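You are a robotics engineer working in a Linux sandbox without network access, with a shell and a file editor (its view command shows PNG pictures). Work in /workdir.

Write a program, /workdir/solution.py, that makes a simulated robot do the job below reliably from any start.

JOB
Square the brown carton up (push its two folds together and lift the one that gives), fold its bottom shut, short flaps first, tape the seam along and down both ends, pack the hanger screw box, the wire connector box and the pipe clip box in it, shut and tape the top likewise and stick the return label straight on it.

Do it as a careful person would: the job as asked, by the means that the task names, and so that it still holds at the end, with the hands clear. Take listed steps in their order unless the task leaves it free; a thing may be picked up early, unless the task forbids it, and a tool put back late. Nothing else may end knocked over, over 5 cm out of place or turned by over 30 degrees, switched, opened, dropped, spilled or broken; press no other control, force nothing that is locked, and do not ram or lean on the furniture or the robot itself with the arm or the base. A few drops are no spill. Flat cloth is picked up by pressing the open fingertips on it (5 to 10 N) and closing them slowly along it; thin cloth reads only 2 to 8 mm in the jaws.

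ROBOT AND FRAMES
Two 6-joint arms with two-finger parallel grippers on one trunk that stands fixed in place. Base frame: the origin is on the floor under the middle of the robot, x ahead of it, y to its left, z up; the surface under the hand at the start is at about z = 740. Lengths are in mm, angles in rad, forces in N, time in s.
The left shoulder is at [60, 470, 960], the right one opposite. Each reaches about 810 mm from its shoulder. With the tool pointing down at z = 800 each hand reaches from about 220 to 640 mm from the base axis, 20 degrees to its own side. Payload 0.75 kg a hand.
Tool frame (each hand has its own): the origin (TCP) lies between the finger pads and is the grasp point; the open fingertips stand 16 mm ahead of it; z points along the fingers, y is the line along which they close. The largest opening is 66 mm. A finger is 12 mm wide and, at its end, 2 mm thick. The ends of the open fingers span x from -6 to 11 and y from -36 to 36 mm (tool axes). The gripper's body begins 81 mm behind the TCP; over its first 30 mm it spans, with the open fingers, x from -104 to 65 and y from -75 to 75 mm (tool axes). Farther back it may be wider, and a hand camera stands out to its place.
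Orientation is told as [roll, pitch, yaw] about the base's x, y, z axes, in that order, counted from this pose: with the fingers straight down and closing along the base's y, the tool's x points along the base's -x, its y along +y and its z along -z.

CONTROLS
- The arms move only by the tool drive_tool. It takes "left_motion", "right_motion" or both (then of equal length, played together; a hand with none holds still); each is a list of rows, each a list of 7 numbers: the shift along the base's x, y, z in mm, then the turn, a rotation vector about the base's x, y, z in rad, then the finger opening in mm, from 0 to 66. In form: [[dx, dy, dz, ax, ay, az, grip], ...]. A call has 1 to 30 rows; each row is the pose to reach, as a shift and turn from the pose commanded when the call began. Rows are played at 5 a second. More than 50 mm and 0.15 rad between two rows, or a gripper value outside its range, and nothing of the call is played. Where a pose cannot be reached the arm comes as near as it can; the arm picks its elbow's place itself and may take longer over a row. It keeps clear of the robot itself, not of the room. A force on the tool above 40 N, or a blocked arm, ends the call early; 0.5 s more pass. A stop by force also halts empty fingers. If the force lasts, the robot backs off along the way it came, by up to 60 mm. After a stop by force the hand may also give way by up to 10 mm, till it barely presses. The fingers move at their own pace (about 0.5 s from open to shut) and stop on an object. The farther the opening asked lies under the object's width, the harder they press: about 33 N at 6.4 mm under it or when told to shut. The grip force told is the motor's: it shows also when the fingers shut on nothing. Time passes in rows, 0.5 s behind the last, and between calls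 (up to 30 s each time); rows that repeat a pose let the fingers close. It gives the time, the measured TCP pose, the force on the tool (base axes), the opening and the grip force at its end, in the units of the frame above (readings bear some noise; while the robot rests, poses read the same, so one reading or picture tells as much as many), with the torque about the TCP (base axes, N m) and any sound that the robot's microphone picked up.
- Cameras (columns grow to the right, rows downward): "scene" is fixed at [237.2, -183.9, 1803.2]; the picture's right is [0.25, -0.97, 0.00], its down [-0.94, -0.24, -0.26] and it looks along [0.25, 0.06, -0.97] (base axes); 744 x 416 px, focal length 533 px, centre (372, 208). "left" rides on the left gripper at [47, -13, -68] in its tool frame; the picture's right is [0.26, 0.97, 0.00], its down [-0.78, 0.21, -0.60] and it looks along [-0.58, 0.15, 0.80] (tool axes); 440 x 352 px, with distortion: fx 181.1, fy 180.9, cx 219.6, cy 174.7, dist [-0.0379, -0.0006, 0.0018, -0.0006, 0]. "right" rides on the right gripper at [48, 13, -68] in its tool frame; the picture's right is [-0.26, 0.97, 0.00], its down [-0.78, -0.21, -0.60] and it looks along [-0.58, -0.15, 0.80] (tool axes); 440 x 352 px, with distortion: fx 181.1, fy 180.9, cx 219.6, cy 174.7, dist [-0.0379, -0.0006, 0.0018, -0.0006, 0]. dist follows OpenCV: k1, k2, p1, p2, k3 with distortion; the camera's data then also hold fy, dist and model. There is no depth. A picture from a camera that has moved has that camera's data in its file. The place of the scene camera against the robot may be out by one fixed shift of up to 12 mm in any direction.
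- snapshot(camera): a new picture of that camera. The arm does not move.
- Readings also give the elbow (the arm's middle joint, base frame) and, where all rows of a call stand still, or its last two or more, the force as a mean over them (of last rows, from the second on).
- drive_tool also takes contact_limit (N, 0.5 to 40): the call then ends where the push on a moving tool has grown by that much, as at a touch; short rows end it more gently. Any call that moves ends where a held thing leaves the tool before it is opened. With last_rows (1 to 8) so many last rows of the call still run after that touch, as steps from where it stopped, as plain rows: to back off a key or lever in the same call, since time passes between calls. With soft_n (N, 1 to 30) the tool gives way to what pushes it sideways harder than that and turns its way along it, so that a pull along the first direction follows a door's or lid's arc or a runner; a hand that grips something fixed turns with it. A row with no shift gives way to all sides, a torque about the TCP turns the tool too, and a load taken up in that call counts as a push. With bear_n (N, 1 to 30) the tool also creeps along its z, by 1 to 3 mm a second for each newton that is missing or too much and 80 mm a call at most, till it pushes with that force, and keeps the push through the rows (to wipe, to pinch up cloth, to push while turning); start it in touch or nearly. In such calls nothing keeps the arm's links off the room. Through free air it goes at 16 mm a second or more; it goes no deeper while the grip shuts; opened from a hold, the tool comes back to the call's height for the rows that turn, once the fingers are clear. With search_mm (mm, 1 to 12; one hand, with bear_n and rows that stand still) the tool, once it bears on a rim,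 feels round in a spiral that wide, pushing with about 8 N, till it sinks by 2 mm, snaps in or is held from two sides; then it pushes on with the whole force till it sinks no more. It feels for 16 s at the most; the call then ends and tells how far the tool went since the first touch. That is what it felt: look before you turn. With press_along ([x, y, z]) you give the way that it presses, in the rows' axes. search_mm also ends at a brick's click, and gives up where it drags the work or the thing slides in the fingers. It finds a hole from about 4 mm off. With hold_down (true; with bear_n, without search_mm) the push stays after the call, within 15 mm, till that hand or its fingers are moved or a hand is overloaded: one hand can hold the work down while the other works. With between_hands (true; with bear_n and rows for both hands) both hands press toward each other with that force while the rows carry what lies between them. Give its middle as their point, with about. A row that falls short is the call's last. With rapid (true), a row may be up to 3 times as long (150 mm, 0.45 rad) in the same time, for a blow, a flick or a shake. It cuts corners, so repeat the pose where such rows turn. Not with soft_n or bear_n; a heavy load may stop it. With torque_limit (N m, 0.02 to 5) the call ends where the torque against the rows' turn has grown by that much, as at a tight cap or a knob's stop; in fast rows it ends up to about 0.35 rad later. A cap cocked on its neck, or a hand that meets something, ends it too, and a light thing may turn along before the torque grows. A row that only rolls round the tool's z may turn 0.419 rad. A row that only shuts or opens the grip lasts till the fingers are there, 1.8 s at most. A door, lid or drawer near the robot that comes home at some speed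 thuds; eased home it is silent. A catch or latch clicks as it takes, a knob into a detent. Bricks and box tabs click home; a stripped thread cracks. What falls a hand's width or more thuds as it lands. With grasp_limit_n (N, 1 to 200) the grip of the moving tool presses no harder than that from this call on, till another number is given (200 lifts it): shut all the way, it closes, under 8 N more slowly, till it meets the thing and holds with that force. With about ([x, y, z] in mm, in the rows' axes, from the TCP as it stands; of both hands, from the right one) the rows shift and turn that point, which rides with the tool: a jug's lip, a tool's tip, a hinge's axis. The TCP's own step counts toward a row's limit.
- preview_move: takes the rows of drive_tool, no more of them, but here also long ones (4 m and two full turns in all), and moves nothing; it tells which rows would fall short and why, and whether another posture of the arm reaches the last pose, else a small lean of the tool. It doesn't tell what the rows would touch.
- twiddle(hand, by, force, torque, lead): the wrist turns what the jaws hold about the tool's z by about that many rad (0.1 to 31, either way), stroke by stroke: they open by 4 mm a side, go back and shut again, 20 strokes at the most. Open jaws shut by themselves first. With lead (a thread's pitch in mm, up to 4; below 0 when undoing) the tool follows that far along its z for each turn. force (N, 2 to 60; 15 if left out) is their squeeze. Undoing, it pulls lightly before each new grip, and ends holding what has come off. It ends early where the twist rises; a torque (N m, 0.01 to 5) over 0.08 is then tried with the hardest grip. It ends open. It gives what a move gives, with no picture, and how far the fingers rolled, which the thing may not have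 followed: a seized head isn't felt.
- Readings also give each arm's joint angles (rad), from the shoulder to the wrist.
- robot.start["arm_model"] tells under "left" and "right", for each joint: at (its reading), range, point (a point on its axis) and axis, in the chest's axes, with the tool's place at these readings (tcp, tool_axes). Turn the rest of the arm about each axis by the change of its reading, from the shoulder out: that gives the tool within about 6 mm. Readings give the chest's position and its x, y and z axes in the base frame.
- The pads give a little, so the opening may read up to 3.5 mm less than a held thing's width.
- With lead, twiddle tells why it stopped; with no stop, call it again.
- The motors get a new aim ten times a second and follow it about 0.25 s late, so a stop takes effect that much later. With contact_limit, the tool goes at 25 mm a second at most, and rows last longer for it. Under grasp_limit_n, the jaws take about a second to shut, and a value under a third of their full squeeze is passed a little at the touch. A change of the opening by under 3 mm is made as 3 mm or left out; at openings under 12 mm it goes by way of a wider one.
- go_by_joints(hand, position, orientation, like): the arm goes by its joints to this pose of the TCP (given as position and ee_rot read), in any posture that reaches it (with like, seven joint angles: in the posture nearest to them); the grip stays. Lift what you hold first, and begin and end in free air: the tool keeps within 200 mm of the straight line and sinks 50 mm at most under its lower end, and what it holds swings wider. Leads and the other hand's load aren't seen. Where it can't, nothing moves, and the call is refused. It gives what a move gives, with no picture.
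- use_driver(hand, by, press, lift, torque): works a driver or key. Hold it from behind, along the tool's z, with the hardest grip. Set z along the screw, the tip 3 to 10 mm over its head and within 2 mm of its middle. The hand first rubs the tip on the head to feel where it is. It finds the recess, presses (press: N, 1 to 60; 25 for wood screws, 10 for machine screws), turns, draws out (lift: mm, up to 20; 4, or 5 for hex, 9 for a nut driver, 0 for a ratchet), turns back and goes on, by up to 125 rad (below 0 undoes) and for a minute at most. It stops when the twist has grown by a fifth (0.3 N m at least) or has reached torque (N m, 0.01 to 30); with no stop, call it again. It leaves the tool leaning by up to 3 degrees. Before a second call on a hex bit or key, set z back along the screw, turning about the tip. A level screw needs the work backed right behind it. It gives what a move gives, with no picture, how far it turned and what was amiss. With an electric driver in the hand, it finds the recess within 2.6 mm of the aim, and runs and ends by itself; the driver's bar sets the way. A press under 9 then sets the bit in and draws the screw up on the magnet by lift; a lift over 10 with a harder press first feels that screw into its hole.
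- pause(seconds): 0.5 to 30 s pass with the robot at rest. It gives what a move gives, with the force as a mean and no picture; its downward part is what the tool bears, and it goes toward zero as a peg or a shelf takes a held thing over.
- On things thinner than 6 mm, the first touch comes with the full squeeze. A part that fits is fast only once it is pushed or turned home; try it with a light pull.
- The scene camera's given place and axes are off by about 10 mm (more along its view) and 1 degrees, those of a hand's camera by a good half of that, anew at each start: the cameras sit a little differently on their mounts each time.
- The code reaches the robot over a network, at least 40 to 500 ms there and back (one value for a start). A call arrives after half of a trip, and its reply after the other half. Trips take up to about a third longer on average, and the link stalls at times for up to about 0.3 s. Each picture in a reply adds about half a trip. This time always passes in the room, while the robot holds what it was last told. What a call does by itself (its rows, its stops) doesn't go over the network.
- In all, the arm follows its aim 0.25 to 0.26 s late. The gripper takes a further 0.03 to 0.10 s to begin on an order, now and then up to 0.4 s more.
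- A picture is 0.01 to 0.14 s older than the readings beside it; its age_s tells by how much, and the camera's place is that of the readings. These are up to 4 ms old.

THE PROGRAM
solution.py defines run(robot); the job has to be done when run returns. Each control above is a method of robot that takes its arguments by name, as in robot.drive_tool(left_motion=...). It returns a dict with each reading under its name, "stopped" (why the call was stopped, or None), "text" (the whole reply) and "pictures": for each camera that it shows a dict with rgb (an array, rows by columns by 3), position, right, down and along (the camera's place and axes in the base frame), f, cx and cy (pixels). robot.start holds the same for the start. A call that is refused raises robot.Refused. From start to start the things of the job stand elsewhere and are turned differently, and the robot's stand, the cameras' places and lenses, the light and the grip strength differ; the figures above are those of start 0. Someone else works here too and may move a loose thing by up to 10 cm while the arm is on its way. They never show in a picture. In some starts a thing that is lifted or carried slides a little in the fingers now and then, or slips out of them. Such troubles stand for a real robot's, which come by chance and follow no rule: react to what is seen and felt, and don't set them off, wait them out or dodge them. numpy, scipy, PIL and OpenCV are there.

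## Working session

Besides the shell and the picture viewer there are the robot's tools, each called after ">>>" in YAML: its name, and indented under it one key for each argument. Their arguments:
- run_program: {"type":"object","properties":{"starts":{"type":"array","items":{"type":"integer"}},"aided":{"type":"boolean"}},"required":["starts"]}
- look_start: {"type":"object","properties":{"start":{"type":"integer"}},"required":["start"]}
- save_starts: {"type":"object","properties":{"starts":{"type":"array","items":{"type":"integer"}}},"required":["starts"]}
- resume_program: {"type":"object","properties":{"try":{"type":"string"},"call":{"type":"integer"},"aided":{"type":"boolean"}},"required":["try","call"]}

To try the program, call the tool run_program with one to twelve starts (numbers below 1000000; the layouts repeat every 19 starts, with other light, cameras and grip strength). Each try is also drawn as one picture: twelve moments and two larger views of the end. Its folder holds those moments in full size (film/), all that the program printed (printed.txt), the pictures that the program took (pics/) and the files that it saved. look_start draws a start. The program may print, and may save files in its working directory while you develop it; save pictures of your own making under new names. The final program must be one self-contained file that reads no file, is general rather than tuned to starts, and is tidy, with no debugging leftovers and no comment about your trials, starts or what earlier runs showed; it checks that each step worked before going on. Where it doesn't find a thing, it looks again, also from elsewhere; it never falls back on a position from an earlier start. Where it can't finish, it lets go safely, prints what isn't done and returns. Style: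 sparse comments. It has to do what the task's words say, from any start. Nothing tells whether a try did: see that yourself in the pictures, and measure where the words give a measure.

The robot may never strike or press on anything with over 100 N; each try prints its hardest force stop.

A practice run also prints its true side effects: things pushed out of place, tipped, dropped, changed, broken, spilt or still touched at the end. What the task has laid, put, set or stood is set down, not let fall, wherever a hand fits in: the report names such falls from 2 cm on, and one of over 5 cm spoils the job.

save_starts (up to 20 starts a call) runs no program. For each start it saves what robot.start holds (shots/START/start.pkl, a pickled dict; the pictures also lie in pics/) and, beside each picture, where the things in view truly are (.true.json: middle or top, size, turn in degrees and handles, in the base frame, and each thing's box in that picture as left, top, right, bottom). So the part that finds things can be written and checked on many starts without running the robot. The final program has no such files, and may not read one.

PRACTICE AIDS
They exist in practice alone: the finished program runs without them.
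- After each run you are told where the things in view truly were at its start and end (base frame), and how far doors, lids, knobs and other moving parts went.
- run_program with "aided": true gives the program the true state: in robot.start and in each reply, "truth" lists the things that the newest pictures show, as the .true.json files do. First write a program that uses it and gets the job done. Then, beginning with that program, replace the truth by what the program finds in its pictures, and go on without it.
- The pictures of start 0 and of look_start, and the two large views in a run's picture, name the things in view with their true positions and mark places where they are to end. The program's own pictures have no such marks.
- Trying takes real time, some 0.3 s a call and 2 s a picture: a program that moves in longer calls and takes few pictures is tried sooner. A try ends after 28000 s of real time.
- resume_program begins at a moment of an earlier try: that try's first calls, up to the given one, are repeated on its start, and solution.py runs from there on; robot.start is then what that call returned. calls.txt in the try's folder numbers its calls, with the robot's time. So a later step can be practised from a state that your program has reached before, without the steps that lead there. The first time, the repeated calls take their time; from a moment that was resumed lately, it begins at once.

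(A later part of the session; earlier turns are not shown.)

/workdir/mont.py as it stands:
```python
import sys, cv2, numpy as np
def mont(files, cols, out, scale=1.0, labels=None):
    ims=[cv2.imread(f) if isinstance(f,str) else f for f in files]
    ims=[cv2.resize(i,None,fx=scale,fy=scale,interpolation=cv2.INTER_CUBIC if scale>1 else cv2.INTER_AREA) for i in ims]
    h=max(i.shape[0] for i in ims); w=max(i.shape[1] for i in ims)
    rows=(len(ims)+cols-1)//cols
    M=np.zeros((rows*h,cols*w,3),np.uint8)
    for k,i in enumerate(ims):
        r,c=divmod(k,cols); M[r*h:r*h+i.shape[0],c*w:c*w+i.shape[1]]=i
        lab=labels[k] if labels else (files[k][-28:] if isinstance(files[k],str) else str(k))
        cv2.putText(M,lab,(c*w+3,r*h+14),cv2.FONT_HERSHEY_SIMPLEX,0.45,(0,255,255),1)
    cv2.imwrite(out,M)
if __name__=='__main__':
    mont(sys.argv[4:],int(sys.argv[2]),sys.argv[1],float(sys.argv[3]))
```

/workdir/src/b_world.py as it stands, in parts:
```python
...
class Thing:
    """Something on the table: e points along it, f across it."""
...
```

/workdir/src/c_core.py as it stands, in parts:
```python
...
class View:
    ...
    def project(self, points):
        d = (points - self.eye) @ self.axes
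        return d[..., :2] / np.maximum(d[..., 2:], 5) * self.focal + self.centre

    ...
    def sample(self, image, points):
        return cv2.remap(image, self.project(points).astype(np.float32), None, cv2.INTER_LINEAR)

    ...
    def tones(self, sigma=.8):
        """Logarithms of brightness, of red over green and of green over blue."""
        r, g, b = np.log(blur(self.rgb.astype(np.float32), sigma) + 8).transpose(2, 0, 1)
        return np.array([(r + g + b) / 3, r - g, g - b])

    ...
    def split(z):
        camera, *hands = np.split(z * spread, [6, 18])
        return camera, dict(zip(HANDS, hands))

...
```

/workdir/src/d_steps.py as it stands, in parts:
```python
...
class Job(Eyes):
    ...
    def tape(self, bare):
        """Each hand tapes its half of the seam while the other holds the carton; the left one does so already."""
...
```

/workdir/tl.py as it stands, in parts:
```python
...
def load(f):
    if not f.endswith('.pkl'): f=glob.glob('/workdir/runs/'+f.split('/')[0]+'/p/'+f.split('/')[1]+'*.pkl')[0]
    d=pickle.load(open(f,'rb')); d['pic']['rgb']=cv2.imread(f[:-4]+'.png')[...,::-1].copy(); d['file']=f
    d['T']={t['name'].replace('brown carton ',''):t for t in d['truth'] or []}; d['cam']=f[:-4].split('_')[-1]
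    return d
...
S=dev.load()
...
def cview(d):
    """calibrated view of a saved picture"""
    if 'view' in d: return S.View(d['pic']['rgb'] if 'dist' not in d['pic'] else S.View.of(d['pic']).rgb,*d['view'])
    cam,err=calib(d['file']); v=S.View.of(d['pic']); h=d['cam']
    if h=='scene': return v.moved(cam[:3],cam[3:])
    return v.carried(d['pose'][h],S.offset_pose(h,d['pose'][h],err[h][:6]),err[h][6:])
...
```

```bash
cd /workdir; cat > wall.py <<'EOF'
import sys,glob,re
import numpy as np
for run in sorted(sum((glob.glob(f'/workdir/runs/{r}_start*') for r in sys.argv[1:]),[])):
    L=open(run+'/log.txt').read().split('\n'); cur=None; step=''; tape={}
    for l in L:
        if l.startswith('== '):
            if l[3].isdigit(): step=l[3]
            if cur: print(cur); cur=None
            if 'strip' in l: cur=f"{run.split('start')[-1]} s{step}{'R' if 'strip1' in l else 'L'}"; first=True; on=False
        elif cur is not None:
            m=re.match(r"\s+\(\((.*?)\), \[(.*)\]\) est \((.*?)\)(?: true \((.*?)\))?",l)
            if m:
                a=[int(x) for x in m[1].split(',') if x.strip()]; snd=m[2]; e=[int(x) for x in m[3].split(',')]; t=[int(x) for x in m[4].split(',')] if m[4] else None
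                s=''.join({'rip':'r','snap':'S'}.get(w,'') for w in re.findall(r'\w+',snd)); s=re.sub('r+','r',s)
                if first and 'r' in s: cur+=f' z{e[2]}'; first=False
                if a[0]==152: cur+=f' drop{t[2] if t else "?"}{s}'; on=True
                elif on and a[0] in(150,146): cur+=s
                elif len(a)==1 and a[0]>=0: cur+=' '+('|' if a[0]==0 else '')+(f'{t[1]}/{t[2]}' if t else f'e{e[1]}/{e[2]}')+(f'({t[2]-e[2]})' if t and a[0]==0 else '')+s
        m=re.match(r"\s+tape (-?1) \[(.*)\]",l)
        if m:
            v=np.array(m[2].split(),int); k=int(m[1])
            if k in tape:
                v=np.maximum(v,tape.pop(k)); b=v<9
                if b.any(): print('       ','R' if k<0 else 'L',''.join('_' if x else '#' for x in b[:12]),v[12:])
            else: tape[k]=v
EOF
python3 wall.py 139 | cut -c1-150
```

```text
100 s2R z51 drop3r |-4/39(-1) -4/47 2/46 3/18r
100 s2L z65 drop18 |-3/40(-1)r -3/47r 0/45r 1/21r
100 s8R z48 drop16r |-2/49(6)r -9/62r -10/62r -6/60r
100 s8L z63 drop27 |1/46(2)r 0/50r 2/46r -2/23r
        R ############ [43  9  2  1]
        R ############ [44 14  1  1]
100 s8R z51 drop-1r |0/43(1)r -2/58r -2/61r -11/66r
        R ############ [42  7  0  2]
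        R ############ [41 10  1  1]
100 s8R z52 drop-7r |0/36(-7)r 2/45r 4/40r 7/14r
101 s2R z66 drop24 |-19/45(2) -13/52 -8/40 5/25r
101 s2L z66 drop18r |-4/43(1) -1/53 -1/44 3/22r
101 s8R z66 drop39r |-8/45(6) -15/60 -4/61r -5/59r
101 s8L z61 drop63r |7/62(22) 5/60 2/61 1/61 |2/61(20) -17/67 -21/66 -17/68 |-18/65(22)r -11/67r -5/66r 0/68r
        L ############ [3 2 3 4]
        L ############ [3 1 1 1]
        L ############ [2 3 1 2]
101 s8L z56 drop12r |7/40(-4) 6/48 8/47 8/45 |9/45(-6) 7/45 7/45 7/45 |19/34(-7) 15/38 15/39 17/39
        L ############ [16 13 10  6]
102 s2R z61 drop10 |-1/35(-7) 1/42 8/35r 9/11r
102 s2L z70 drop34r |-3/39(-3)r -4/39r -3/40r 4/19r
102 s8R z60 drop9 |-7/37(-5) -6/44 -2/39r 0/11r
102 s8L z70 drop31r |-2/36(-3)r -2/57r -2/59r -2/58r
        L ############ [21  2  1  2]
        L ############ [18  1  1  2]
102 s8L z64 drop31r |5/41(0)r 5/49r 3/43r 1/18r
103 s2R z47 drop1r |-9/37(-8) -10/48 -1/34 6/14r
103 s2L z54 drop9r |-3/37(-5)r -4/41r 0/41r 6/20r
103 s8R z48 drop-1r |-12/41(-3) -3/47r -1/41r -1/14r
103 s8L z54 drop10r |0/41(-1) -4/58 -6/60r -9/58r
        L ############ [13  2  3  3]
        L ############ [14  3  3  3]
103 s8L z55 drop7r |7/35(-9) 5/41r 6/34r 1/9r
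        L ############ [11 10  8  8]
        L ############ [12 10  9  8]
103 s8L z55 drop6r |5/42(-1) -1/59r -6/60r -9/59r
        L ############ [10 10  9  8]
        L ############ [11 10  8  8]
103 s8L z56 drop-5r |4/37(-7)r 3/46r 3/37r 0/12r
        L ############ [11  9  9  8]
104 s2R z41 drop-3r |-6/49(5) -7/63 -8/65 -13/69 |-20/71(34) -17/87S -10/76S -9/69S |-19/76(35) -16/86 -12/80 -9/67
104 s2L z58 drop14r |-8/44(5) -5/52 -4/49 0/31r
        R ############ [0 1 2 1]
        R ############ [0 1 1 1]
104 s2R z49 drop0r |-3/41(-2) -3/49 0/45 1/22r
104 s8R z46 drop6 |-4/44(1)r -11/58r -12/58r -12/59r
104 s8L z57 drop14r |0/34(-8)r 1/44r 0/37r -3/13r
        R ############ [46  5  1  2]
        R ############ [44  2  2  3]
104 s8R z49 drop0r |-2/37(-5) 0/47 1/38 1/12r
105 s2R z60 drop-2r |-6/32(-12) 1/39 4/31r 8/10r
105 s2L z63 drop21r |0/37(-4) 3/48 6/41 15/17r
105 s8R z53 drop-4 |1/31(-12)r 3/38r 2/30r 4/10r
105 s8L z56 drop17r |1/42(-1)r -3/58r -3/59r -5/57r
        L ############ [22  3  2  3]
        L ############ [19  5  3  2]
105 s8L z58 drop11r |6/39(-4) 4/44 3/42 -2/12r
106 s2R z51 drop-2r |-9/35(-4) -6/47r -1/43r -1/15r
106 s2L z57 drop17r |-9/39(-1)r -9/44r -5/44r -3/22r
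106 s8R z48 drop2 |-4/41(-1)r -7/57r -6/60r -5/60r
106 s8L z59 drop24r |2/43(-2)r -1/42r -1/45r -1/16r
        R ############ [42  4  2  2]
        R ############ [41  2  2  3]
106 s8R z51 drop-2r |-4/36(-5) -3/49 0/41 0/14r
107 s2R z66 drop15r |-10/35(-7) -4/42 5/34r 2/12r
107 s2L z66 drop26 |-3/40(-4)r -5/41r -1/40r 3/18r
107 s8R z59 drop3 |-1/32(-9)r -2/43r -1/33r 0/10r
107 s8L z65 drop23 |5/36(-6)r 2/42r -2/37r 0/12r
108 s2R z49 drop7r |-12/44(3) -8/57 -6/63r -13/69r
108 s2L z59 drop17r |-11/43(0) -13/44 -12/41 -6/23r
        R ############ [44  8  1  0]
        R ############ [44  4  1  1]
108 s2R z48 drop-3r |-10/43(-1) -9/51r -5/48r -4/21r
108 s8R z48 drop7r |-17/46(2) -11/55 -8/61r -9/60r
108 s8L z60 drop32 |7/41(-3)r 5/49r 1/43r 3/17r
        R ############ [48 29  1  1]
        R ############ [47 32  1  1]
108 s8R z40 drop-8r |-11/48(3)r -15/62r -25/65r -22/66r
        R ############ [47 28  1  1]
        R ############ [46 35  1  1]
108 s8R z41 drop-12r |-5/46(2)r -12/63r -29/68r -28/67r
        R ############ [47 27  0  1]
        R ############ [48 31  1  1]
108 s8R z39 drop-16r |-5/50(5) -11/61r -18/67r -17/67r
        R ############ [47 27  1  1]
109 s2R z53 drop2r |-4/42(-3) 3/50 8/37 14/16r
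109 s2L z73 drop20 |-5/26(-14)r -4/31r -1/29r 3/8r
109 s8R z55 drop10r |5/35(-5)r 4/46r 5/38r 7/15r
109 s8L z67 drop33 |-5/29(-2) -1/47 2/40r 4/17r
        L ############ [12 10  8  7]
110 s2R z68 drop8r |-8/31(-13) -5/39 6/32r 6/4r
110 s2L z69 drop31 |2/35(-8)r 0/38r 0/36r 5/16r
110 s8R z62 drop0r |-5/27(-14) -2/40 0/30r 0/3rSr
110 s8L z60 drop15r |3/38(-5) 0/45 0/43 0/16r
111 s2R z47 drop13r |-10/50(6) -9/59 -6/61 -6/62 |-15/66(20) -20/68 -13/67 -8/67r
111 s2L z62 drop25 |-9/44(3)r -8/56r -4/43r -1/22r
        R ############ [1 2 2 2]
        R ############ [1 2 4 3]
111 s2R z48 drop4r |-12/45(1)r -10/50r -6/46r -7/22r
111 s8R z50 drop4r |-11/42(1)r -7/53r -6/42r -5/18r
111 s8L z46 drop63r |1/60(29) -6/57 -13/59 -12/59 |-12/59(24) -16/61 -17/60 -13/61 |-14/59(23) -12/60 -11/60 -10/59
        L ############ [13 15  1  3]
        L ############ [17 10  7 14]
```

```bash
cd /workdir; show(){ grep -v "^#" runs/139_start$1/log.txt | awk -v a="@call $2 " '$0~a{p=1;next} /^== /{p=0} p' | sed 's/holder.*//' | cut -c1-130 | sed -n "$3"; }; show 111 876 '1,32p'; echo; show 101 794 '1,28p';  echo; show 101 984 '14,32p'
```

```text
  standing (353,-5,793) 98 moved (-3,12) err (3,5,1) l93/97 r95/90 f90/90 b90/90 [91.6]
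   ((-12, 150, 18), []) est (-6,2,135) true (3,-7,139) slope 20 carton (-4,-4,-1) g22 
   held share 0.44 [ 22.8 -35.1   1.2   2.1]
   ((-12, 100, 18), []) est (-12,-3,101) true (-4,-12,103) slope 20 carton (-4,-4,-1) g22 
   held share 0.43 [ 23.5 -34.4  -0.9   1.6]
   ((-12, 100, 18), []) est (-12,-3,98) true (-4,-9,100) slope 20 carton (-4,-4,-1) g22 
   held share 0.44 [ 23.9 -34.5  -0.2   2.5]
   ((-12, 100, 18), []) est (-10,0,94) true (-2,-3,97) slope 21 carton (-4,-4,-1) g22 
off [-6.9  4.5 16. ] [ 81.4  31.2 193.8]
   ((-12, 60, 18), []) est (-15,1,64) true (-8,-2,67) slope 19 carton (-4,-4,-1) g22 
   ((-12, 50, 18), []) est (-20,3,64) true (-12,1,67) slope 18 carton (-4,-4,-1) g22 
   ((-12, 40, 18), []) est (-18,4,57) true (-13,0,67) slope 15 carton (-4,-4,-1) g22 
   ((-12, 30, 18), []) est (-21,5,52) true (-18,3,67) slope 13 carton (-4,-4,-1) g22 
   ((-12, 20, 18), ['rip']) est (-23,6,46) true (-22,4,68) slope 10 carton (-4,-4,-1) g23 
   ((-12, -3, 18), []) est (-30,9,46) true (-28,5,67) slope 7 carton (-4,-4,-1) g23 
   ((20, -3, 18), ['rip']) est (-3,8,45) true (-2,4,69) slope 7 carton (-4,-4,-1) g23 
   ((52, -3, 18), ['rip']) est (30,7,45) true (30,3,69) slope 7 carton (-4,-4,-1) g23 
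   ((84, -7, 16), ['rip']) est (64,6,42) true (65,2,68) slope 4 carton (-4,-4,-1) g24 
   ((114, -7, 14), ['rip']) est (96,1,39) true (97,-3,67) slope 1 carton (-4,-4,-1) g24 
   ((152, -7, 9), ['rip']) est (129,4,31) true (131,-2,63) slope -2 carton (-4,-4,-1) g26 
   held share 0.59 [ 22.2 -37.6   1.3  -1.1]
   ((-1,), []) est (134,16,31) true (132,1,60) slope -1 carton (-4,-4,-1) g26 
   ((150, 44, 4), []) est (134,16,31) true (132,1,60) slope -1 carton (-4,-4,-1) g26 
   held share 0.60 [ 22.3 -36.7   1.3  -0.6]
   ((-1,), []) est (134,15,31) true (132,1,60) slope -1 carton (-4,-4,-1) g26 
   ((146, 44, 4), []) est (134,15,31) true (132,1,60) slope -1 carton (-4,-4,-1) g26 
   ((0,), []) est (134,15,31) true (133,1,60) slope -1 carton (-4,-4,-1) g26 
   ((56,), []) est (138,9,36) true (136,-6,57) slope 4 carton (-4,-4,-1) g23 
   ((38,), []) est (136,1,38) true (135,-13,59) slope 4 carton (-4,-4,-1) g23 
   ((20,), []) est (135,1,37) true (135,-12,59) slope 2 carton (-4,-4,-1) g23 
   held share 0.55 [ 22.3 -36.   -1.3   1. ]
   ((-1,), []) est (135,-1,34) true (135,-12,59) slope 2 carton (-4,-4,-1) g23 

  standing (367,48,793) 98 moved (-1,0) err (2,-0,-1) l97/97 r95/90 f90/90 b90/90 [90.4]
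   ((-12, 150, 18), []) est (-6,-2,135) true (2,0,141) slope 20 carton (1,-2,1) g22 
   held share 0.46 [ 31.8 -38.2  -1.3   5.6]
   ((-12, 100, 18), []) est (-13,3,102) true (-10,-3,106) slope 20 carton (1,-2,1) g22 
   held share 0.44 [ 32.8 -36.7  -0.5   6.6]
off [-6.2  1.8 14.7] [110.2  31.5 174.9]
   ((-12, 60, 18), []) est (-16,-2,64) true (-11,-0,69) slope 19 carton (1,-2,1) g22 
   ((-12, 50, 18), []) est (-19,0,63) true (-14,0,68) slope 18 carton (1,-2,1) g22 
   ((-12, 40, 18), ['rip']) est (-22,2,61) true (-19,2,67) slope 16 carton (1,-2,1) g22 
   ((-12, 17, 18), []) est (-25,3,45) true (-28,4,67) slope 9 carton (1,-2,1) g23 
   ((20, 17, 18), ['rip']) est (5,2,45) true (1,3,69) slope 8 carton (1,-2,1) g23 
   ((52, 17, 18), ['rip']) est (37,1,45) true (34,1,66) slope 9 carton (1,-2,1) g23 
   ((84, 13, 16), ['rip']) est (69,3,45) true (68,2,68) slope 6 carton (1,-2,1) g23 
   ((114, 13, 14), ['rip']) est (102,1,46) true (101,1,66) slope 4 carton (1,-2,1) g23 
   ((152, 13, 9), ['rip']) est (127,-2,44) true (129,1,63) slope 2 carton (1,-2,1) g23 
   held share 0.55 [ 30.5 -46.4  -2.1   6.2]
   ((-1,), []) est (138,6,42) true (129,-1,63) slope 2 carton (1,-2,1) g23 
   ((150, 44, 4), []) est (138,6,42) true (129,-1,63) slope 2 carton (1,-2,1) g23 
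   held share 0.54 [ 30.5 -46.4  -2.1   6.2]
   ((-1,), []) est (138,6,42) true (129,-1,63) slope 2 carton (1,-2,1) g23 
   ((146, 44, 4), []) est (138,6,42) true (129,-1,63) slope 2 carton (1,-2,1) g23 
   ((0,), []) est (141,13,40) true (133,7,62) slope 2 carton (0,-2,1) g23 
   ((56,), []) est (143,11,41) true (134,5,60) slope 5 carton (0,-2,1) g23 
   ((38,), []) est (143,8,42) true (134,2,61) slope 5 carton (0,-2,1) g23 
   ((20,), []) est (143,8,42) true (134,1,61) slope 4 carton (0,-2,1) g23 
   held share 0.50 [ 30.7 -46.   -4.3   5.8]
   ((-1,), []) est (143,7,39) true (134,1,61) slope 4 carton (0,-2,1) g23 
   ((150, 44, 4), []) est (143,7,39) true (134,1,61) slope 4 carton (0,-2,1) g23 

   ((114, 9, 14), ['rip']) est (102,-0,45) true (101,3,67) slope 4 carton (0,-2,1) g23 
   ((152, 9, 9), ['rip, rip']) est (147,-4,17) true (154,0,12) slope 12 carton (0,-2,1) g22 
   held share 0.57 [ 28.6 -33.   -2.3   5.5]
   ((-1,), []) est (145,0,16) true (155,2,12) slope 12 carton (0,-2,1) g22 
   ((150, 44, 4), []) est (150,-6,42) true (158,-7,39) slope 7 carton (0,-2,1) g22 
   held share 0.54 [ 28.7 -35.6  -3.3   6.6]
   ((-1,), []) est (152,-8,42) true (160,-4,39) slope 7 carton (0,-2,1) g22 
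   ((146, 44, 4), []) est (149,-3,43) true (155,1,40) slope 7 carton (0,-2,1) g22 
   ((0,), []) est (134,3,44) true (141,7,40) slope 8 carton (0,-2,1) g22 
   ((56,), []) est (134,5,53) true (141,6,48) slope 9 carton (0,-2,1) g22 
   ((38,), []) est (134,6,50) true (141,8,47) slope 8 carton (0,-2,1) g22 
   ((20,), []) est (134,6,51) true (142,8,45) slope 9 carton (0,-2,1) g22 
   held share 0.54 [ 29.  -35.9  -5.    5.6]
   ((-1,), []) est (135,6,49) true (142,8,45) slope 9 carton (0,-2,1) g22 
   ((150, 44, 4), []) est (135,7,49) true (142,8,45) slope 9 carton (0,-2,1) g22 
   held share 0.54 [ 28.9 -34.4  -3.9   6.1]
   ((-1,), []) est (133,7,50) true (142,8,45) slope 9 carton (0,-2,1) g22 
   ((146, 44, 4), []) est (133,7,51) true (142,9,45) slope 9 carton (0,-2,1) g22 
   ((0,), []) est (133,7,51) true (142,9,45) slope 9 carton (0,-2,1) g22 
```

```bash
cd /workdir; show(){ cat runs/139_start$1/log.txt | awk -v a="@call $2 " '$0~a{p=1;next} /^== /{p=0} p' | sed 's/holder.*//' | awk '/\(\(114/{p=1} p' | grep "^#" | cut -c1-260 | sed -n "$3"; }; show 111 876 '1,8p'; echo; show 101 794 '1,8p';  echo; show 101 984 '1,10p'; grep -c "out of reach" runs/139_*/log.txt | tr '\n' ' '
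```

```text
#915 L(298,325,879) lag(-9,13,-14) F(0,6,14) g26 {'left hand out of reach, approached as far as the arm can': "row 8 (row 8: the arm would meet the robot's body; short by 8.0 mm and 0.017 rad)", 'hea
#917 R(373,-93,858) lag(-4,-20,1) F(-5,-4,30) g66 bear24
#920 L(299,326,879) lag(-13,16,3) F(0,6,11) g26 {'left hand out of reach, approached as far as the arm can': "row 1 (row 1: the arm would meet the robot's body; short by 7.0 mm and 0.052 rad)"}
#924 L(299,326,879) lag(-11,15,2) F(0,7,12) g26 {'left hand out of reach, approached as far as the arm can': "row 1 (row 1: the arm would meet the robot's body; short by 7.0 mm and 0.052 rad)"}
#926 L(299,326,879) lag(0,-0,-0) F(0,8,13) g26 bear5.0 {'left hand out of reach, approached as far as the arm can': "row 8 (row 8: the arm would meet the robot's body; short by 0.0 mm and 0.0 rad)"}
#928 L(291,326,896) lag(-1,-0,8) F(3,4,-9) g23 bear5.0
#930 L(285,323,898) lag(0,2,8) F(4,4,-9) g23 bear5.0
#932 L(284,324,890) lag(1,-1,-3) F(-3,8,12) g23 bear5.0 {'left hand out of reach, approached as far as the arm can': "row 3 (row 3: the arm would meet the robot's body; short by 1.0 mm and 0.0 rad)"}

#824 L(309,371,894) lag(-5,17,-13) F(-4,-1,11) g23 {'left hand out of reach, approached as far as the arm can': "row 7 (row 7: the arm would meet the robot's body; short by 4.0 mm and 0.0 rad)", 'heard
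#826 R(390,-37,860) lag(-5,-22,0) F(-5,-6,28) g66 bear24 {'the left forearm leant on something, up to 22 N': ''}
#829 L(309,372,894) lag(-9,14,-12) F(-3,-1,18) g23 {'left hand out of reach, approached as far as the arm can': "row 1 (row 1: the arm would meet the robot's body; short by 8.0 mm and 0.035 rad)", 'the
#833 L(309,372,894) lag(-7,10,-12) F(-2,0,16) g23 {'left hand out of reach, approached as far as the arm can': "row 1 (row 1: the arm would meet the robot's body; short by 6.0 mm and 0.035 rad)", 'the
#835 L(312,375,893) lag(-3,-3,0) F(-5,10,16) g23 bear5.0 {'left hand out of reach, approached as far as the arm can': "row 2 (row 2: the arm would meet the robot's body; short by 0.0 mm and 0.0 rad)", 'the l
#837 L(308,373,904) lag(-4,-0,6) F(3,8,-12) g23 bear5.0 {'the left forearm leant on something, up to 18 N': ''}
#839 L(304,373,903) lag(-6,-1,2) F(4,6,6) g23 bear5.0
#841 L(303,373,901) lag(-9,-1,-20) F(2,10,6) g23 bear5.0 {'left hand out of reach, approached as far as the arm can': "row 1 (row 1: the arm would meet the robot's body; short by 2.0 mm and 0.0 rad)"}

#1014 L(307,391,878) lag(0,1,1) F(-2,-3,4) g22 {'heard': 'rip, rip'}
#1016 R(389,-36,860) lag(-8,-9,0) F(-6,-7,29) g66 bear24
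#1019 L(303,400,888) lag(1,1,3) F(-2,-3,-1) g22
#1023 L(306,397,889) lag(-2,-2,4) F(4,4,-7) g22
#1025 L(311,383,891) lag(-7,12,3) F(5,8,0) g22 bear6.0 {'left hand out of reach, approached as far as the arm can': "row 6 (row 6: the arm would meet the robot's body; short by 0.0 mm and 0.0 rad)", 'the l
#1027 L(310,382,901) lag(-1,0,3) F(0,8,-16) g22 bear6.0 {'the left wrist leant on something, up to 11 N': ''}
#1029 L(309,382,898) lag(-3,0,-11) F(2,9,15) g22 bear6.0 {'left hand out of reach, approached as far as the arm can': "row 2 (row 2: the arm would meet the robot's body; short by 3.0 mm and 0.0 rad)", 'the l
#1031 L(309,382,898) lag(-3,-0,-34) F(2,11,20) g22 bear6.0 {'left hand out of reach, approached as far as the arm can': "row 1 (row 1: the arm would meet the robot's body; short by 4.0 mm and 0.0 rad)", 'the l
#1035 L(310,382,899) lag(-8,16,-12) F(3,8,21) g22 {'left hand out of reach, approached as far as the arm can': "row 1 (row 1: the arm would meet the robot's body; short by 6.0 mm and 0.017 rad)", 'the
#1039 L(310,382,899) lag(-7,13,-13) F(2,8,21) g22 {'left hand out of reach, approached as far as the arm can': "row 1 (row 1: the arm would meet the robot's body; short by 7.0 mm and 0.017 rad)", 'the
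runs/139_start100/log.txt:0 runs/139_start101/log.txt:23 runs/139_start102/log.txt:0 runs/139_start103/log.txt:0 runs/139_start104/log.txt:0 runs/139_start105/log.txt:0 runs/139_start106/log.txt:0 runs/139_start107/log.txt:0 runs/139_start108/log.txt:0 runs/139_start109/log.txt:3 runs/139_start110/log.txt:0 runs/139_start111/log.txt:11 
```

```bash
cd /workdir; show(){ cat runs/139_start$1/log.txt | awk -v a="@call $2 " '$0~a{p=1;next} /^== /{p=0} p' | sed 's/carton (.*holder/H/' | awk '/\(\(152/{p=1} p' | grep -v "held share\|(-1,)" | cut -c1-130 | sed -n "$3"; }; show 104 255 '1,30p'; grep -h -B3 "Trouble: an arm\|Trouble: the tape gun sl\|Trouble: the carton is not" runs/139_*/log.txt | cut -c1-200
```

```text
   ((152, -7, 9), ['rip']) est (145,0,-2) true (159,1,-3) slope 16 H (65,-6,59) (1,-1,12) F (7,-6,-1)
#284 L(406,-25,945) lag(-8,5,-0) F(2,-2,26) g66 bear24
#287 R(449,-493,989) lag(4,-3,15) F(-3,4,-8) g23
   ((150, 44, 4), []) est (148,-10,38) true (158,-14,40) slope 10 H (58,3,59) (-1,2,28) F (4,-3,-8)
#291 R(453,-490,995) lag(3,-0,18) F(0,-1,-10) g23
   ((146, 44, 4), []) est (148,-5,44) true (155,-11,50) slope 10 H (58,3,59) (-2,2,30) F (-1,0,-10)
#293 R(453,-475,999) lag(3,-16,16) F(9,-10,-8) g23 bear4.0
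   ((0,), []) est (134,0,44) true (139,-6,49) slope 10 H (58,3,59) (0,1,29) F (-11,8,-8)
#295 R(453,-471,1009) lag(1,-4,16) F(6,-3,-9) g23 bear4.0
   ((56,), []) est (130,-0,56) true (135,-7,63) slope 10 H (58,3,59) (-1,0,29) F (-4,6,-9)
#297 R(452,-467,1005) lag(1,-3,3) F(2,-7,2) g22 bear4.0
   ((38,), []) est (126,3,51) true (131,-8,65) slope 8 H (58,3,59) (0,1,28) F (-7,1,2)
#299 R(449,-452,976) lag(2,-16,2) F(2,-2,4) g22 bear4.0
   ((20,), []) est (108,-2,28) true (109,-13,69) slope -0 H (58,3,59) (-1,1,28) F (-3,2,4)
#303 R(447,-477,985) lag(2,-4,8) F(-6,5,-2) g22
   ((150, 44, 4), []) est (149,-7,29) true (138,-22,60) slope 4 H (58,3,59) (-0,-0,28) F (5,-5,-2)
#307 R(447,-477,996) lag(1,-1,17) F(5,-4,-10) g22
   ((146, 44, 4), []) est (148,-10,36) true (138,-21,67) slope 5 H (58,3,59) (-1,1,28) F (-4,5,-10)
#309 R(445,-447,998) lag(4,-31,16) F(8,-6,-10) g22 bear5.5
   ((0,), []) est (118,-9,37) true (107,-20,71) slope 5 H (58,3,59) (0,1,28) F (-7,7,-10)
#311 R(447,-434,1014) lag(3,-13,17) F(3,-2,-11) g22 bear5.5 {'heard': 'snap'}
   ((56,), ['snap']) est (105,-5,54) true (95,-17,87) slope 5 H (58,3,59) (-1,1,28) F (-2,3,-11)
#313 R(450,-425,1008) lag(2,-8,8) F(1,-1,-1) g22 bear5.5
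   ((38,), ['snap']) est (97,1,45) true (87,-10,76) slope 6 H (58,3,59) (0,1,28) F (-1,0,-1)
#315 R(450,-414,988) lag(1,-11,4) F(1,-2,3) g22 bear5.5
   ((20,), ['snap']) est (84,2,32) true (73,-9,69) slope 3 H (58,3,59) (0,-0,28) F (-3,1,3)
#319 R(447,-479,996) lag(4,-4,9) F(-7,5,-2) g22
   ((150, 44, 4), []) est (148,-7,32) true (140,-23,67) slope 5 H (58,3,59) (0,-0,28) F (6,-6,-2)
#323 R(448,-479,1003) lag(1,-0,15) F(9,-7,-9) g22
   ((146, 44, 4), []) est (149,-8,39) true (139,-20,76) slope 5 H (58,3,59) (-1,-0,28) F (-8,8,-9)
#52 L(510,91,771) lag(2,-3,0) F(5,-4,4) g49
#53 L(507,94,829) lag(5,-6,22) F(2,-1,-7) g49
#54 L(493,157,917) lag(80,156,6) F(-2,2,-0) g2 !!stopped in row 5 (left hand): the held thing left the tool; the comman
Trouble: an arm was stopped on its way.
--
#81 L(245,-111,771) lag(0,-3,-3) F(-2,6,3) g54
#82 L(242,-102,819) lag(2,-12,29) F(0,-2,-12) g54
#83 L(239,-90,813) lag(379,351,110) F(-4,14,-2) g54 !!stopped in row 3 (left hand): the force on the tool passed its limit a
Trouble: an arm was stopped on its way.
--
#681 R(352,-716,782) lag(4,0,1) F(2,-2,4) g56
#682 R(352,-716,781) lag(3,-1,2) F(-0,-0,5) g22
#683 R(402,-700,934) lag(-2,-7,168) F(2,-1,0) g0 !!stopped in row 11 (right hand): the held thing left the tool; the comm
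Trouble: the tape gun slipped from the fingers.
--
#937 R(355,-715,780) lag(3,1,1) F(1,-0,4) g56
#938 R(355,-715,780) lag(1,-1,2) F(2,-1,6) g22
#939 R(365,-706,843) lag(37,1,259) F(3,-2,1) g0 !!stopped in row 5 (right hand): the held thing left the tool; the comma
Trouble: the tape gun slipped from the fingers.
--
#1015 R(305,51,894) lag(5,-14,-43) F(-8,-4,37) g0
   10 (5,-50,79) yaw 6 tilt 28 []
#1017 L(304,429,1071) lag(-6,-273,-121) F(1,-0,-5) g40 !!stopped in row 4 (right hand): the force on the tool passed its limit 
Trouble: an arm was stopped on its way.
--
#262 R(283,-56,1051) lag(-2,-0,13) F(1,2,-6) g66
fit -82
  standing (370,-57,875) 93 moved (0,0) err (-0,0,-2) l98/94 r94/92 f0/1 b90/90 [87.8]
Trouble: the carton is not where it stood.
```

```bash
cd /workdir; sed -n '/^== lay/,$p' runs/139_start102/log.txt | cut -c1-250 | head -48; grep -n -B8 -A12 "^#83 " runs/139_start101/log.txt | cut -c1-200; grep -h "leant on" runs/139_*/log.txt | grep -o "the [a-z]* [a-z ]* leant on something, up to [0-9]* N" | sort | uniq -c | sort -k1nr | head -20
```

```text
== lay @call 1003 pics 291 clock 1532 real 2571 cpu 112
  standing (347,100,793) 93 moved (-4,1) err (-9,2,3) l99/96 r95/90 f90/90 b90/90 [90.9]
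nearer 0
#1005 R(276,4,947) lag(5,21,23) F(-0,-0,3) g0
#1006 R(312,56,948) lag(9,-3,4) F(0,-1,4) g0
fit -150
  standing (347,100,793) 93 moved (0,0) err (-9,2,3) l99/96 r95/90 f90/90 b90/90 [90.9]
#1008 R(313,58,930) lag(1,1,4) F(0,1,3) g0
   hover (9,-42,108) yaw 5 tilt 34 []
   label share 1.03 [2.4 4.2 2.4]
#1011 R(309,58,896) lag(-0,1,4) F(0,0,4) g0
   45 (11,-46,79) yaw 5 tilt 29 []
#1013 R(307,54,891) lag(1,-5,-10) F(1,1,15) g0
   25 (9,-48,76) yaw 5 tilt 27 []
#1015 R(305,51,894) lag(5,-14,-43) F(-8,-4,37) g0
   10 (5,-50,79) yaw 6 tilt 28 []
#1017 L(304,429,1071) lag(-6,-273,-121) F(1,-0,-5) g40 !!stopped in row 4 (right hand): the force on the tool passed its limit 
Trouble: an arm was stopped on its way.

#1018 L(304,433,1071) lag(0,-1,-0) F(2,-1,-6) g40 R(315,30,1002) lag(-5,-3,14) F(1,1,-6) g0
#1019 L(290,471,1091) lag(1,-0,-0) F(2,-0,-3) g40 R(264,-566,1098) lag(-18,5,-19) F(5,-3,4) g0
  standing (351,98,793) 91 moved (4,-1) err (-5,-1,1) l99/96 r95 f90/90 b90 [90.9]
nearer 0
#1023 R(310,58,944) lag(21,-9,19) F(-6,-7,2) g0
fit 8
  standing (351,98,793) 91 moved (0,0) err (-4,0,1) l99/96 r95/90 f90/90 b90/90 [90.9]
#1025 R(318,58,929) lag(4,-1,8) F(-6,-6,4) g0
#1026 R(317,58,929) lag(1,-1,9) F(0,2,1) g0
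   hover (11,-36,110) yaw 3 tilt 32 []
   label share 1.03 [3.4 4.5 1.6]
#1029 R(313,54,900) lag(0,2,5) F(1,1,4) g0
   45 (7,-40,81) yaw 4 tilt 32 []
#1031 R(309,50,878) lag(2,1,3) F(1,1,4) g0
   25 (8,-44,70) yaw 4 tilt 19 []
#1033 R(311,43,861) lag(2,0,5) F(-0,2,4) g0
   10 (2,-42,61) yaw 4 tilt 7 []
#1035 L(309,154,949) lag(-5,-7,0) F(1,1,6) g40
#1036 L(305,119,904) lag(4,-7,6) F(-5,5,1) g40
#1037 L(310,110,874) lag(3,-5,5) F(-4,6,3) g40
#1038 L(315,105,863) lag(-1,-0,17) F(-1,4,10) g39 bear8
#1039 L(315,105,863) lag(-1,-1,-0) F(-1,4,10) g39 bear8
   pressed (0,-43,59) yaw 3 tilt 3 []
#1041 R(311,43,863) lag(1,-0,2) F(1,-1,6) g13
#1042 R(322,2,862) lag(2,-0,16) F(7,7,-7) g14
   drawn (0,-43,54) yaw 3 tilt 1 []
#1044 R(324,-46,964) lag(-1,-2,17) F(7,6,-4) g14
#1045 L(311,108,936) lag(6,-5,17) F(3,-3,-4) g40
#1046 L(289,469,1082) lag(6,7,9) F(2,0,-5) g40 R(262,-571,1085) lag(-15,10,-6) F(6,-2,3) g14
68-#75 L(238,-90,846) lag(12,-1,-2) F(2,-4,3) g66
69-   share 0.58 [ 245.3 -111.6  112.1]
70-#77 L(241,-106,799) lag(3,-5,-1) F(-6,14,2) g66
71-#78 L(247,-112,802) lag(1,-5,-1) F(-6,16,1) g66
72-#79 L(248,-115,779) lag(1,-2,-6) F(-0,2,2) g66 cont18
73-#80 L(247,-112,774) lag(-2,-2,-6) F(3,-4,3) g66
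74-#81 L(245,-111,771) lag(0,-3,-3) F(-2,6,3) g54
75-#82 L(242,-102,819) lag(2,-12,29) F(0,-2,-12) g54
76:#83 L(239,-90,813) lag(379,351,110) F(-4,14,-2) g54 !!stopped in row 3 (left hand): the force on the tool passed its limit a
77-Trouble: an arm was stopped on its way.
78-
79-#84 L(228,-61,1006) lag(-6,8,17) F(1,-3,-10) g54
80-#85 R(261,-570,1092) lag(-0,-0,-0) F(1,1,-1) g56
81-#86 R(261,-570,1092) lag(-1,-0,-2) F(4,-1,4) g56
82-#88 L(545,158,924) lag(-4,2,5) F(-20,10,-7) g54
83-#89 L(555,150,801) lag(2,6,-7) F(2,-1,1) g54
84-#90 L(554,154,786) lag(1,6,-5) F(5,-2,-1) g54
85-#91 L(555,154,776) lag(1,6,-8) F(2,-0,3) g54
86-#92 L(555,154,776) lag(0,6,-8) F(-11,7,2) g66
87-#93 L(551,157,814) lag(4,3,14) F(2,0,-6) g66
88-#94 L(547,158,875) lag(0,6,13) F(2,-1,-6) g66
      2 the left wrist leant on something, up to 8 N
      1 the left forearm leant on something, up to 18 N
      1 the left forearm leant on something, up to 22 N
      1 the left wrist leant on something, up to 11 N
```

```bash
cd /workdir; cat > wallpics.py <<'EOF'
from tl import *
import sys
out=[];lab=[]
for run in sys.argv[1:]:
    run,h,n=run.split(':')
    fs=[f for f in sorted(glob.glob(f'/workdir/runs/{run}/p/*_{h}.pkl')) if 'bare_halves' in pickle.load(open(f,'rb'))['who']]
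    for f in fs[-int(n):]:
        d=load(f); v=cview(d); k=S.Thing(*d['carton']); s=S.SIDE[h]
        ff,z=np.meshgrid(np.arange(-100,100,.6),np.arange(70,-50,-.6))
        out.append(v.sample(v.rgb,k.c+s*124*k.e+ff[...,None]*k.f+z[...,None]*S.Z)[...,::-1]); lab.append(run.split('start')[1]+h[0]+f[-15:-9])
mont(out,4,'v/a.png',1,lab)
EOF
python3 wallpics.py 139_start111:left:3 139_start103:left:3 139_start109:left:2 139_start101:left:2 139_start108:right:2
```

```text
(no output)
```

View /workdir/v/a.png

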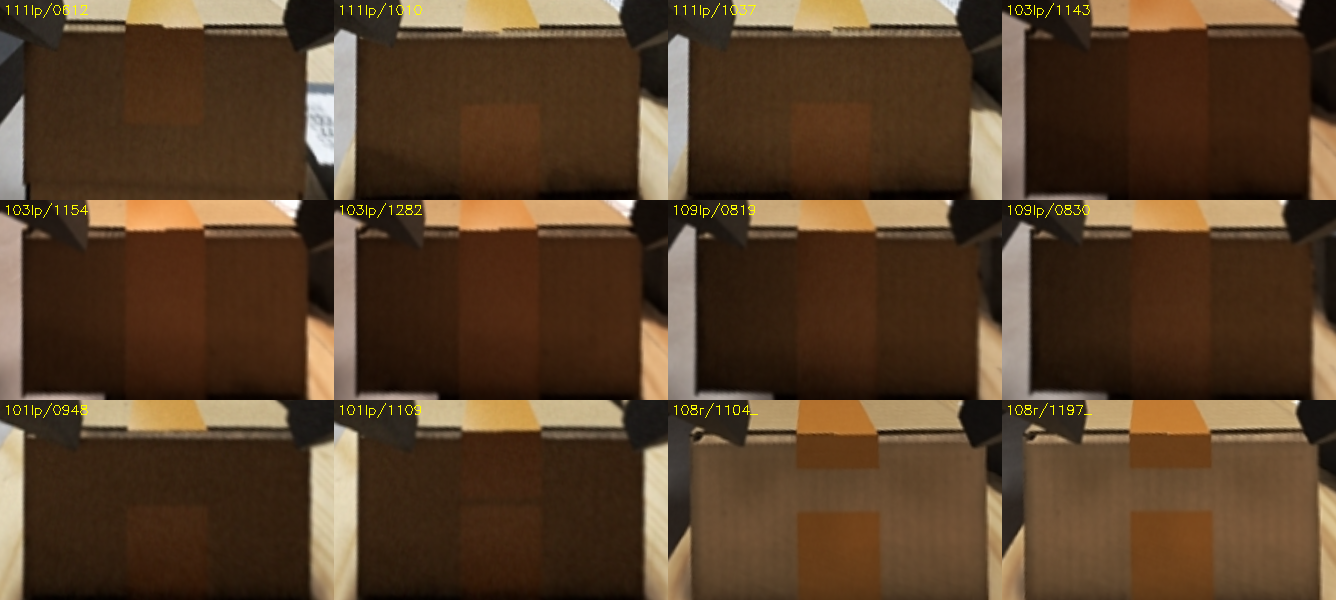

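```bash
cd /workdir; grep "tape 1\|tape -1" runs/139_start111/log.txt | tail -8; grep -B8 "tape 1" runs/139_start111/log.txt | grep standing | tail -2; cat > /tmp/t.py <<'EOF'
from tl import *
d=load('139_start111/1037'); v=cview(d); k=S.Thing(*d['carton'])
pts=np.array([[k.at(124,f,54-dn) for f in (-42, -35, -15, -8, 8, 15, 35, 42)] for dn in range(14,45,10)])
t=v.sample(v.tones().transpose(1,2,0).copy(),pts); np.set_printoptions(precision=2); print(t.transpose(2,0,1)); print(v.project(pts)[:,[0,-1]])
cv2.imwrite('v/a.png',cv2.resize(np.hstack([v.rgb[...,::-1],d['pic']['rgb'][...,::-1]]),None,fx=1.5,fy=1.5))
EOF
PYTHONPATH=.:$PYTHONPATH python3 /tmp/t.py
```

```text
   tape 1 [27 27 28 29 28 28 27 27 26 24 21 19 13 15  0  0]
   tape 1 [52 52 53 53 52 52 51 50 47 44 39 35  2  2  1  3]
   tape -1 [27 26 24 23 21 19 17 16 12 10  7  6  0  0  0  0]
   tape -1 [58 58 57 57 57 58 57 57 58 57 57 57 46 42 44 46]
   tape 1 [28 28 30 29 29 30 29 29 28 26 24 20 17 10  7 14]
   tape 1 [52 52 53 53 53 53 53 50 48 43 38 31  1  2  3  4]
   tape -1 [28 27 26 24 22 20 19 16 13 12  8  6  0  0  0  0]
   tape -1 [58 58 58 57 57 57 58 58 57 58 58 58 45 43 45 47]
  standing (350,-17,793) 96 moved (-0,-2) err ? l93 r95 f90 b90 []
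  standing (350,-18,793) 96 moved (0,-0) err ? l93 r95 f90 b90 []
[[[3.94 3.94 4.02 3.99 4.02 4.   4.01 4.01]
  [3.96 3.97 4.02 3.99 4.02 4.02 4.03 4.03]
  [3.97 3.98 3.98 4.05 4.05 4.04 4.02 4.01]
  [3.99 3.99 4.02 4.03 4.01 4.01 4.02 4.06]]

 [[0.37 0.36 0.34 0.34 0.34 0.35 0.34 0.35]
  [0.36 0.34 0.35 0.35 0.35 0.35 0.36 0.37]
  [0.36 0.36 0.37 0.36 0.35 0.36 0.36 0.38]
  [0.35 0.36 0.38 0.39 0.38 0.4  0.35 0.36]]

 [[0.5  0.53 0.49 0.51 0.5  0.51 0.52 0.52]
  [0.5  0.54 0.51 0.57 0.53 0.52 0.52 0.53]
  [0.52 0.55 0.57 0.49 0.51 0.51 0.53 0.53]
  [0.55 0.54 0.55 0.57 0.58 0.56 0.55 0.51]]]
[[[164.6  125.64]
  [244.85 145.64]]

 [[167.06 116.98]
  [245.99 137.26]]

 [[169.45 108.57]
  [247.11 129.12]]

 [[171.76 100.41]
  [248.19 121.2 ]]]
```

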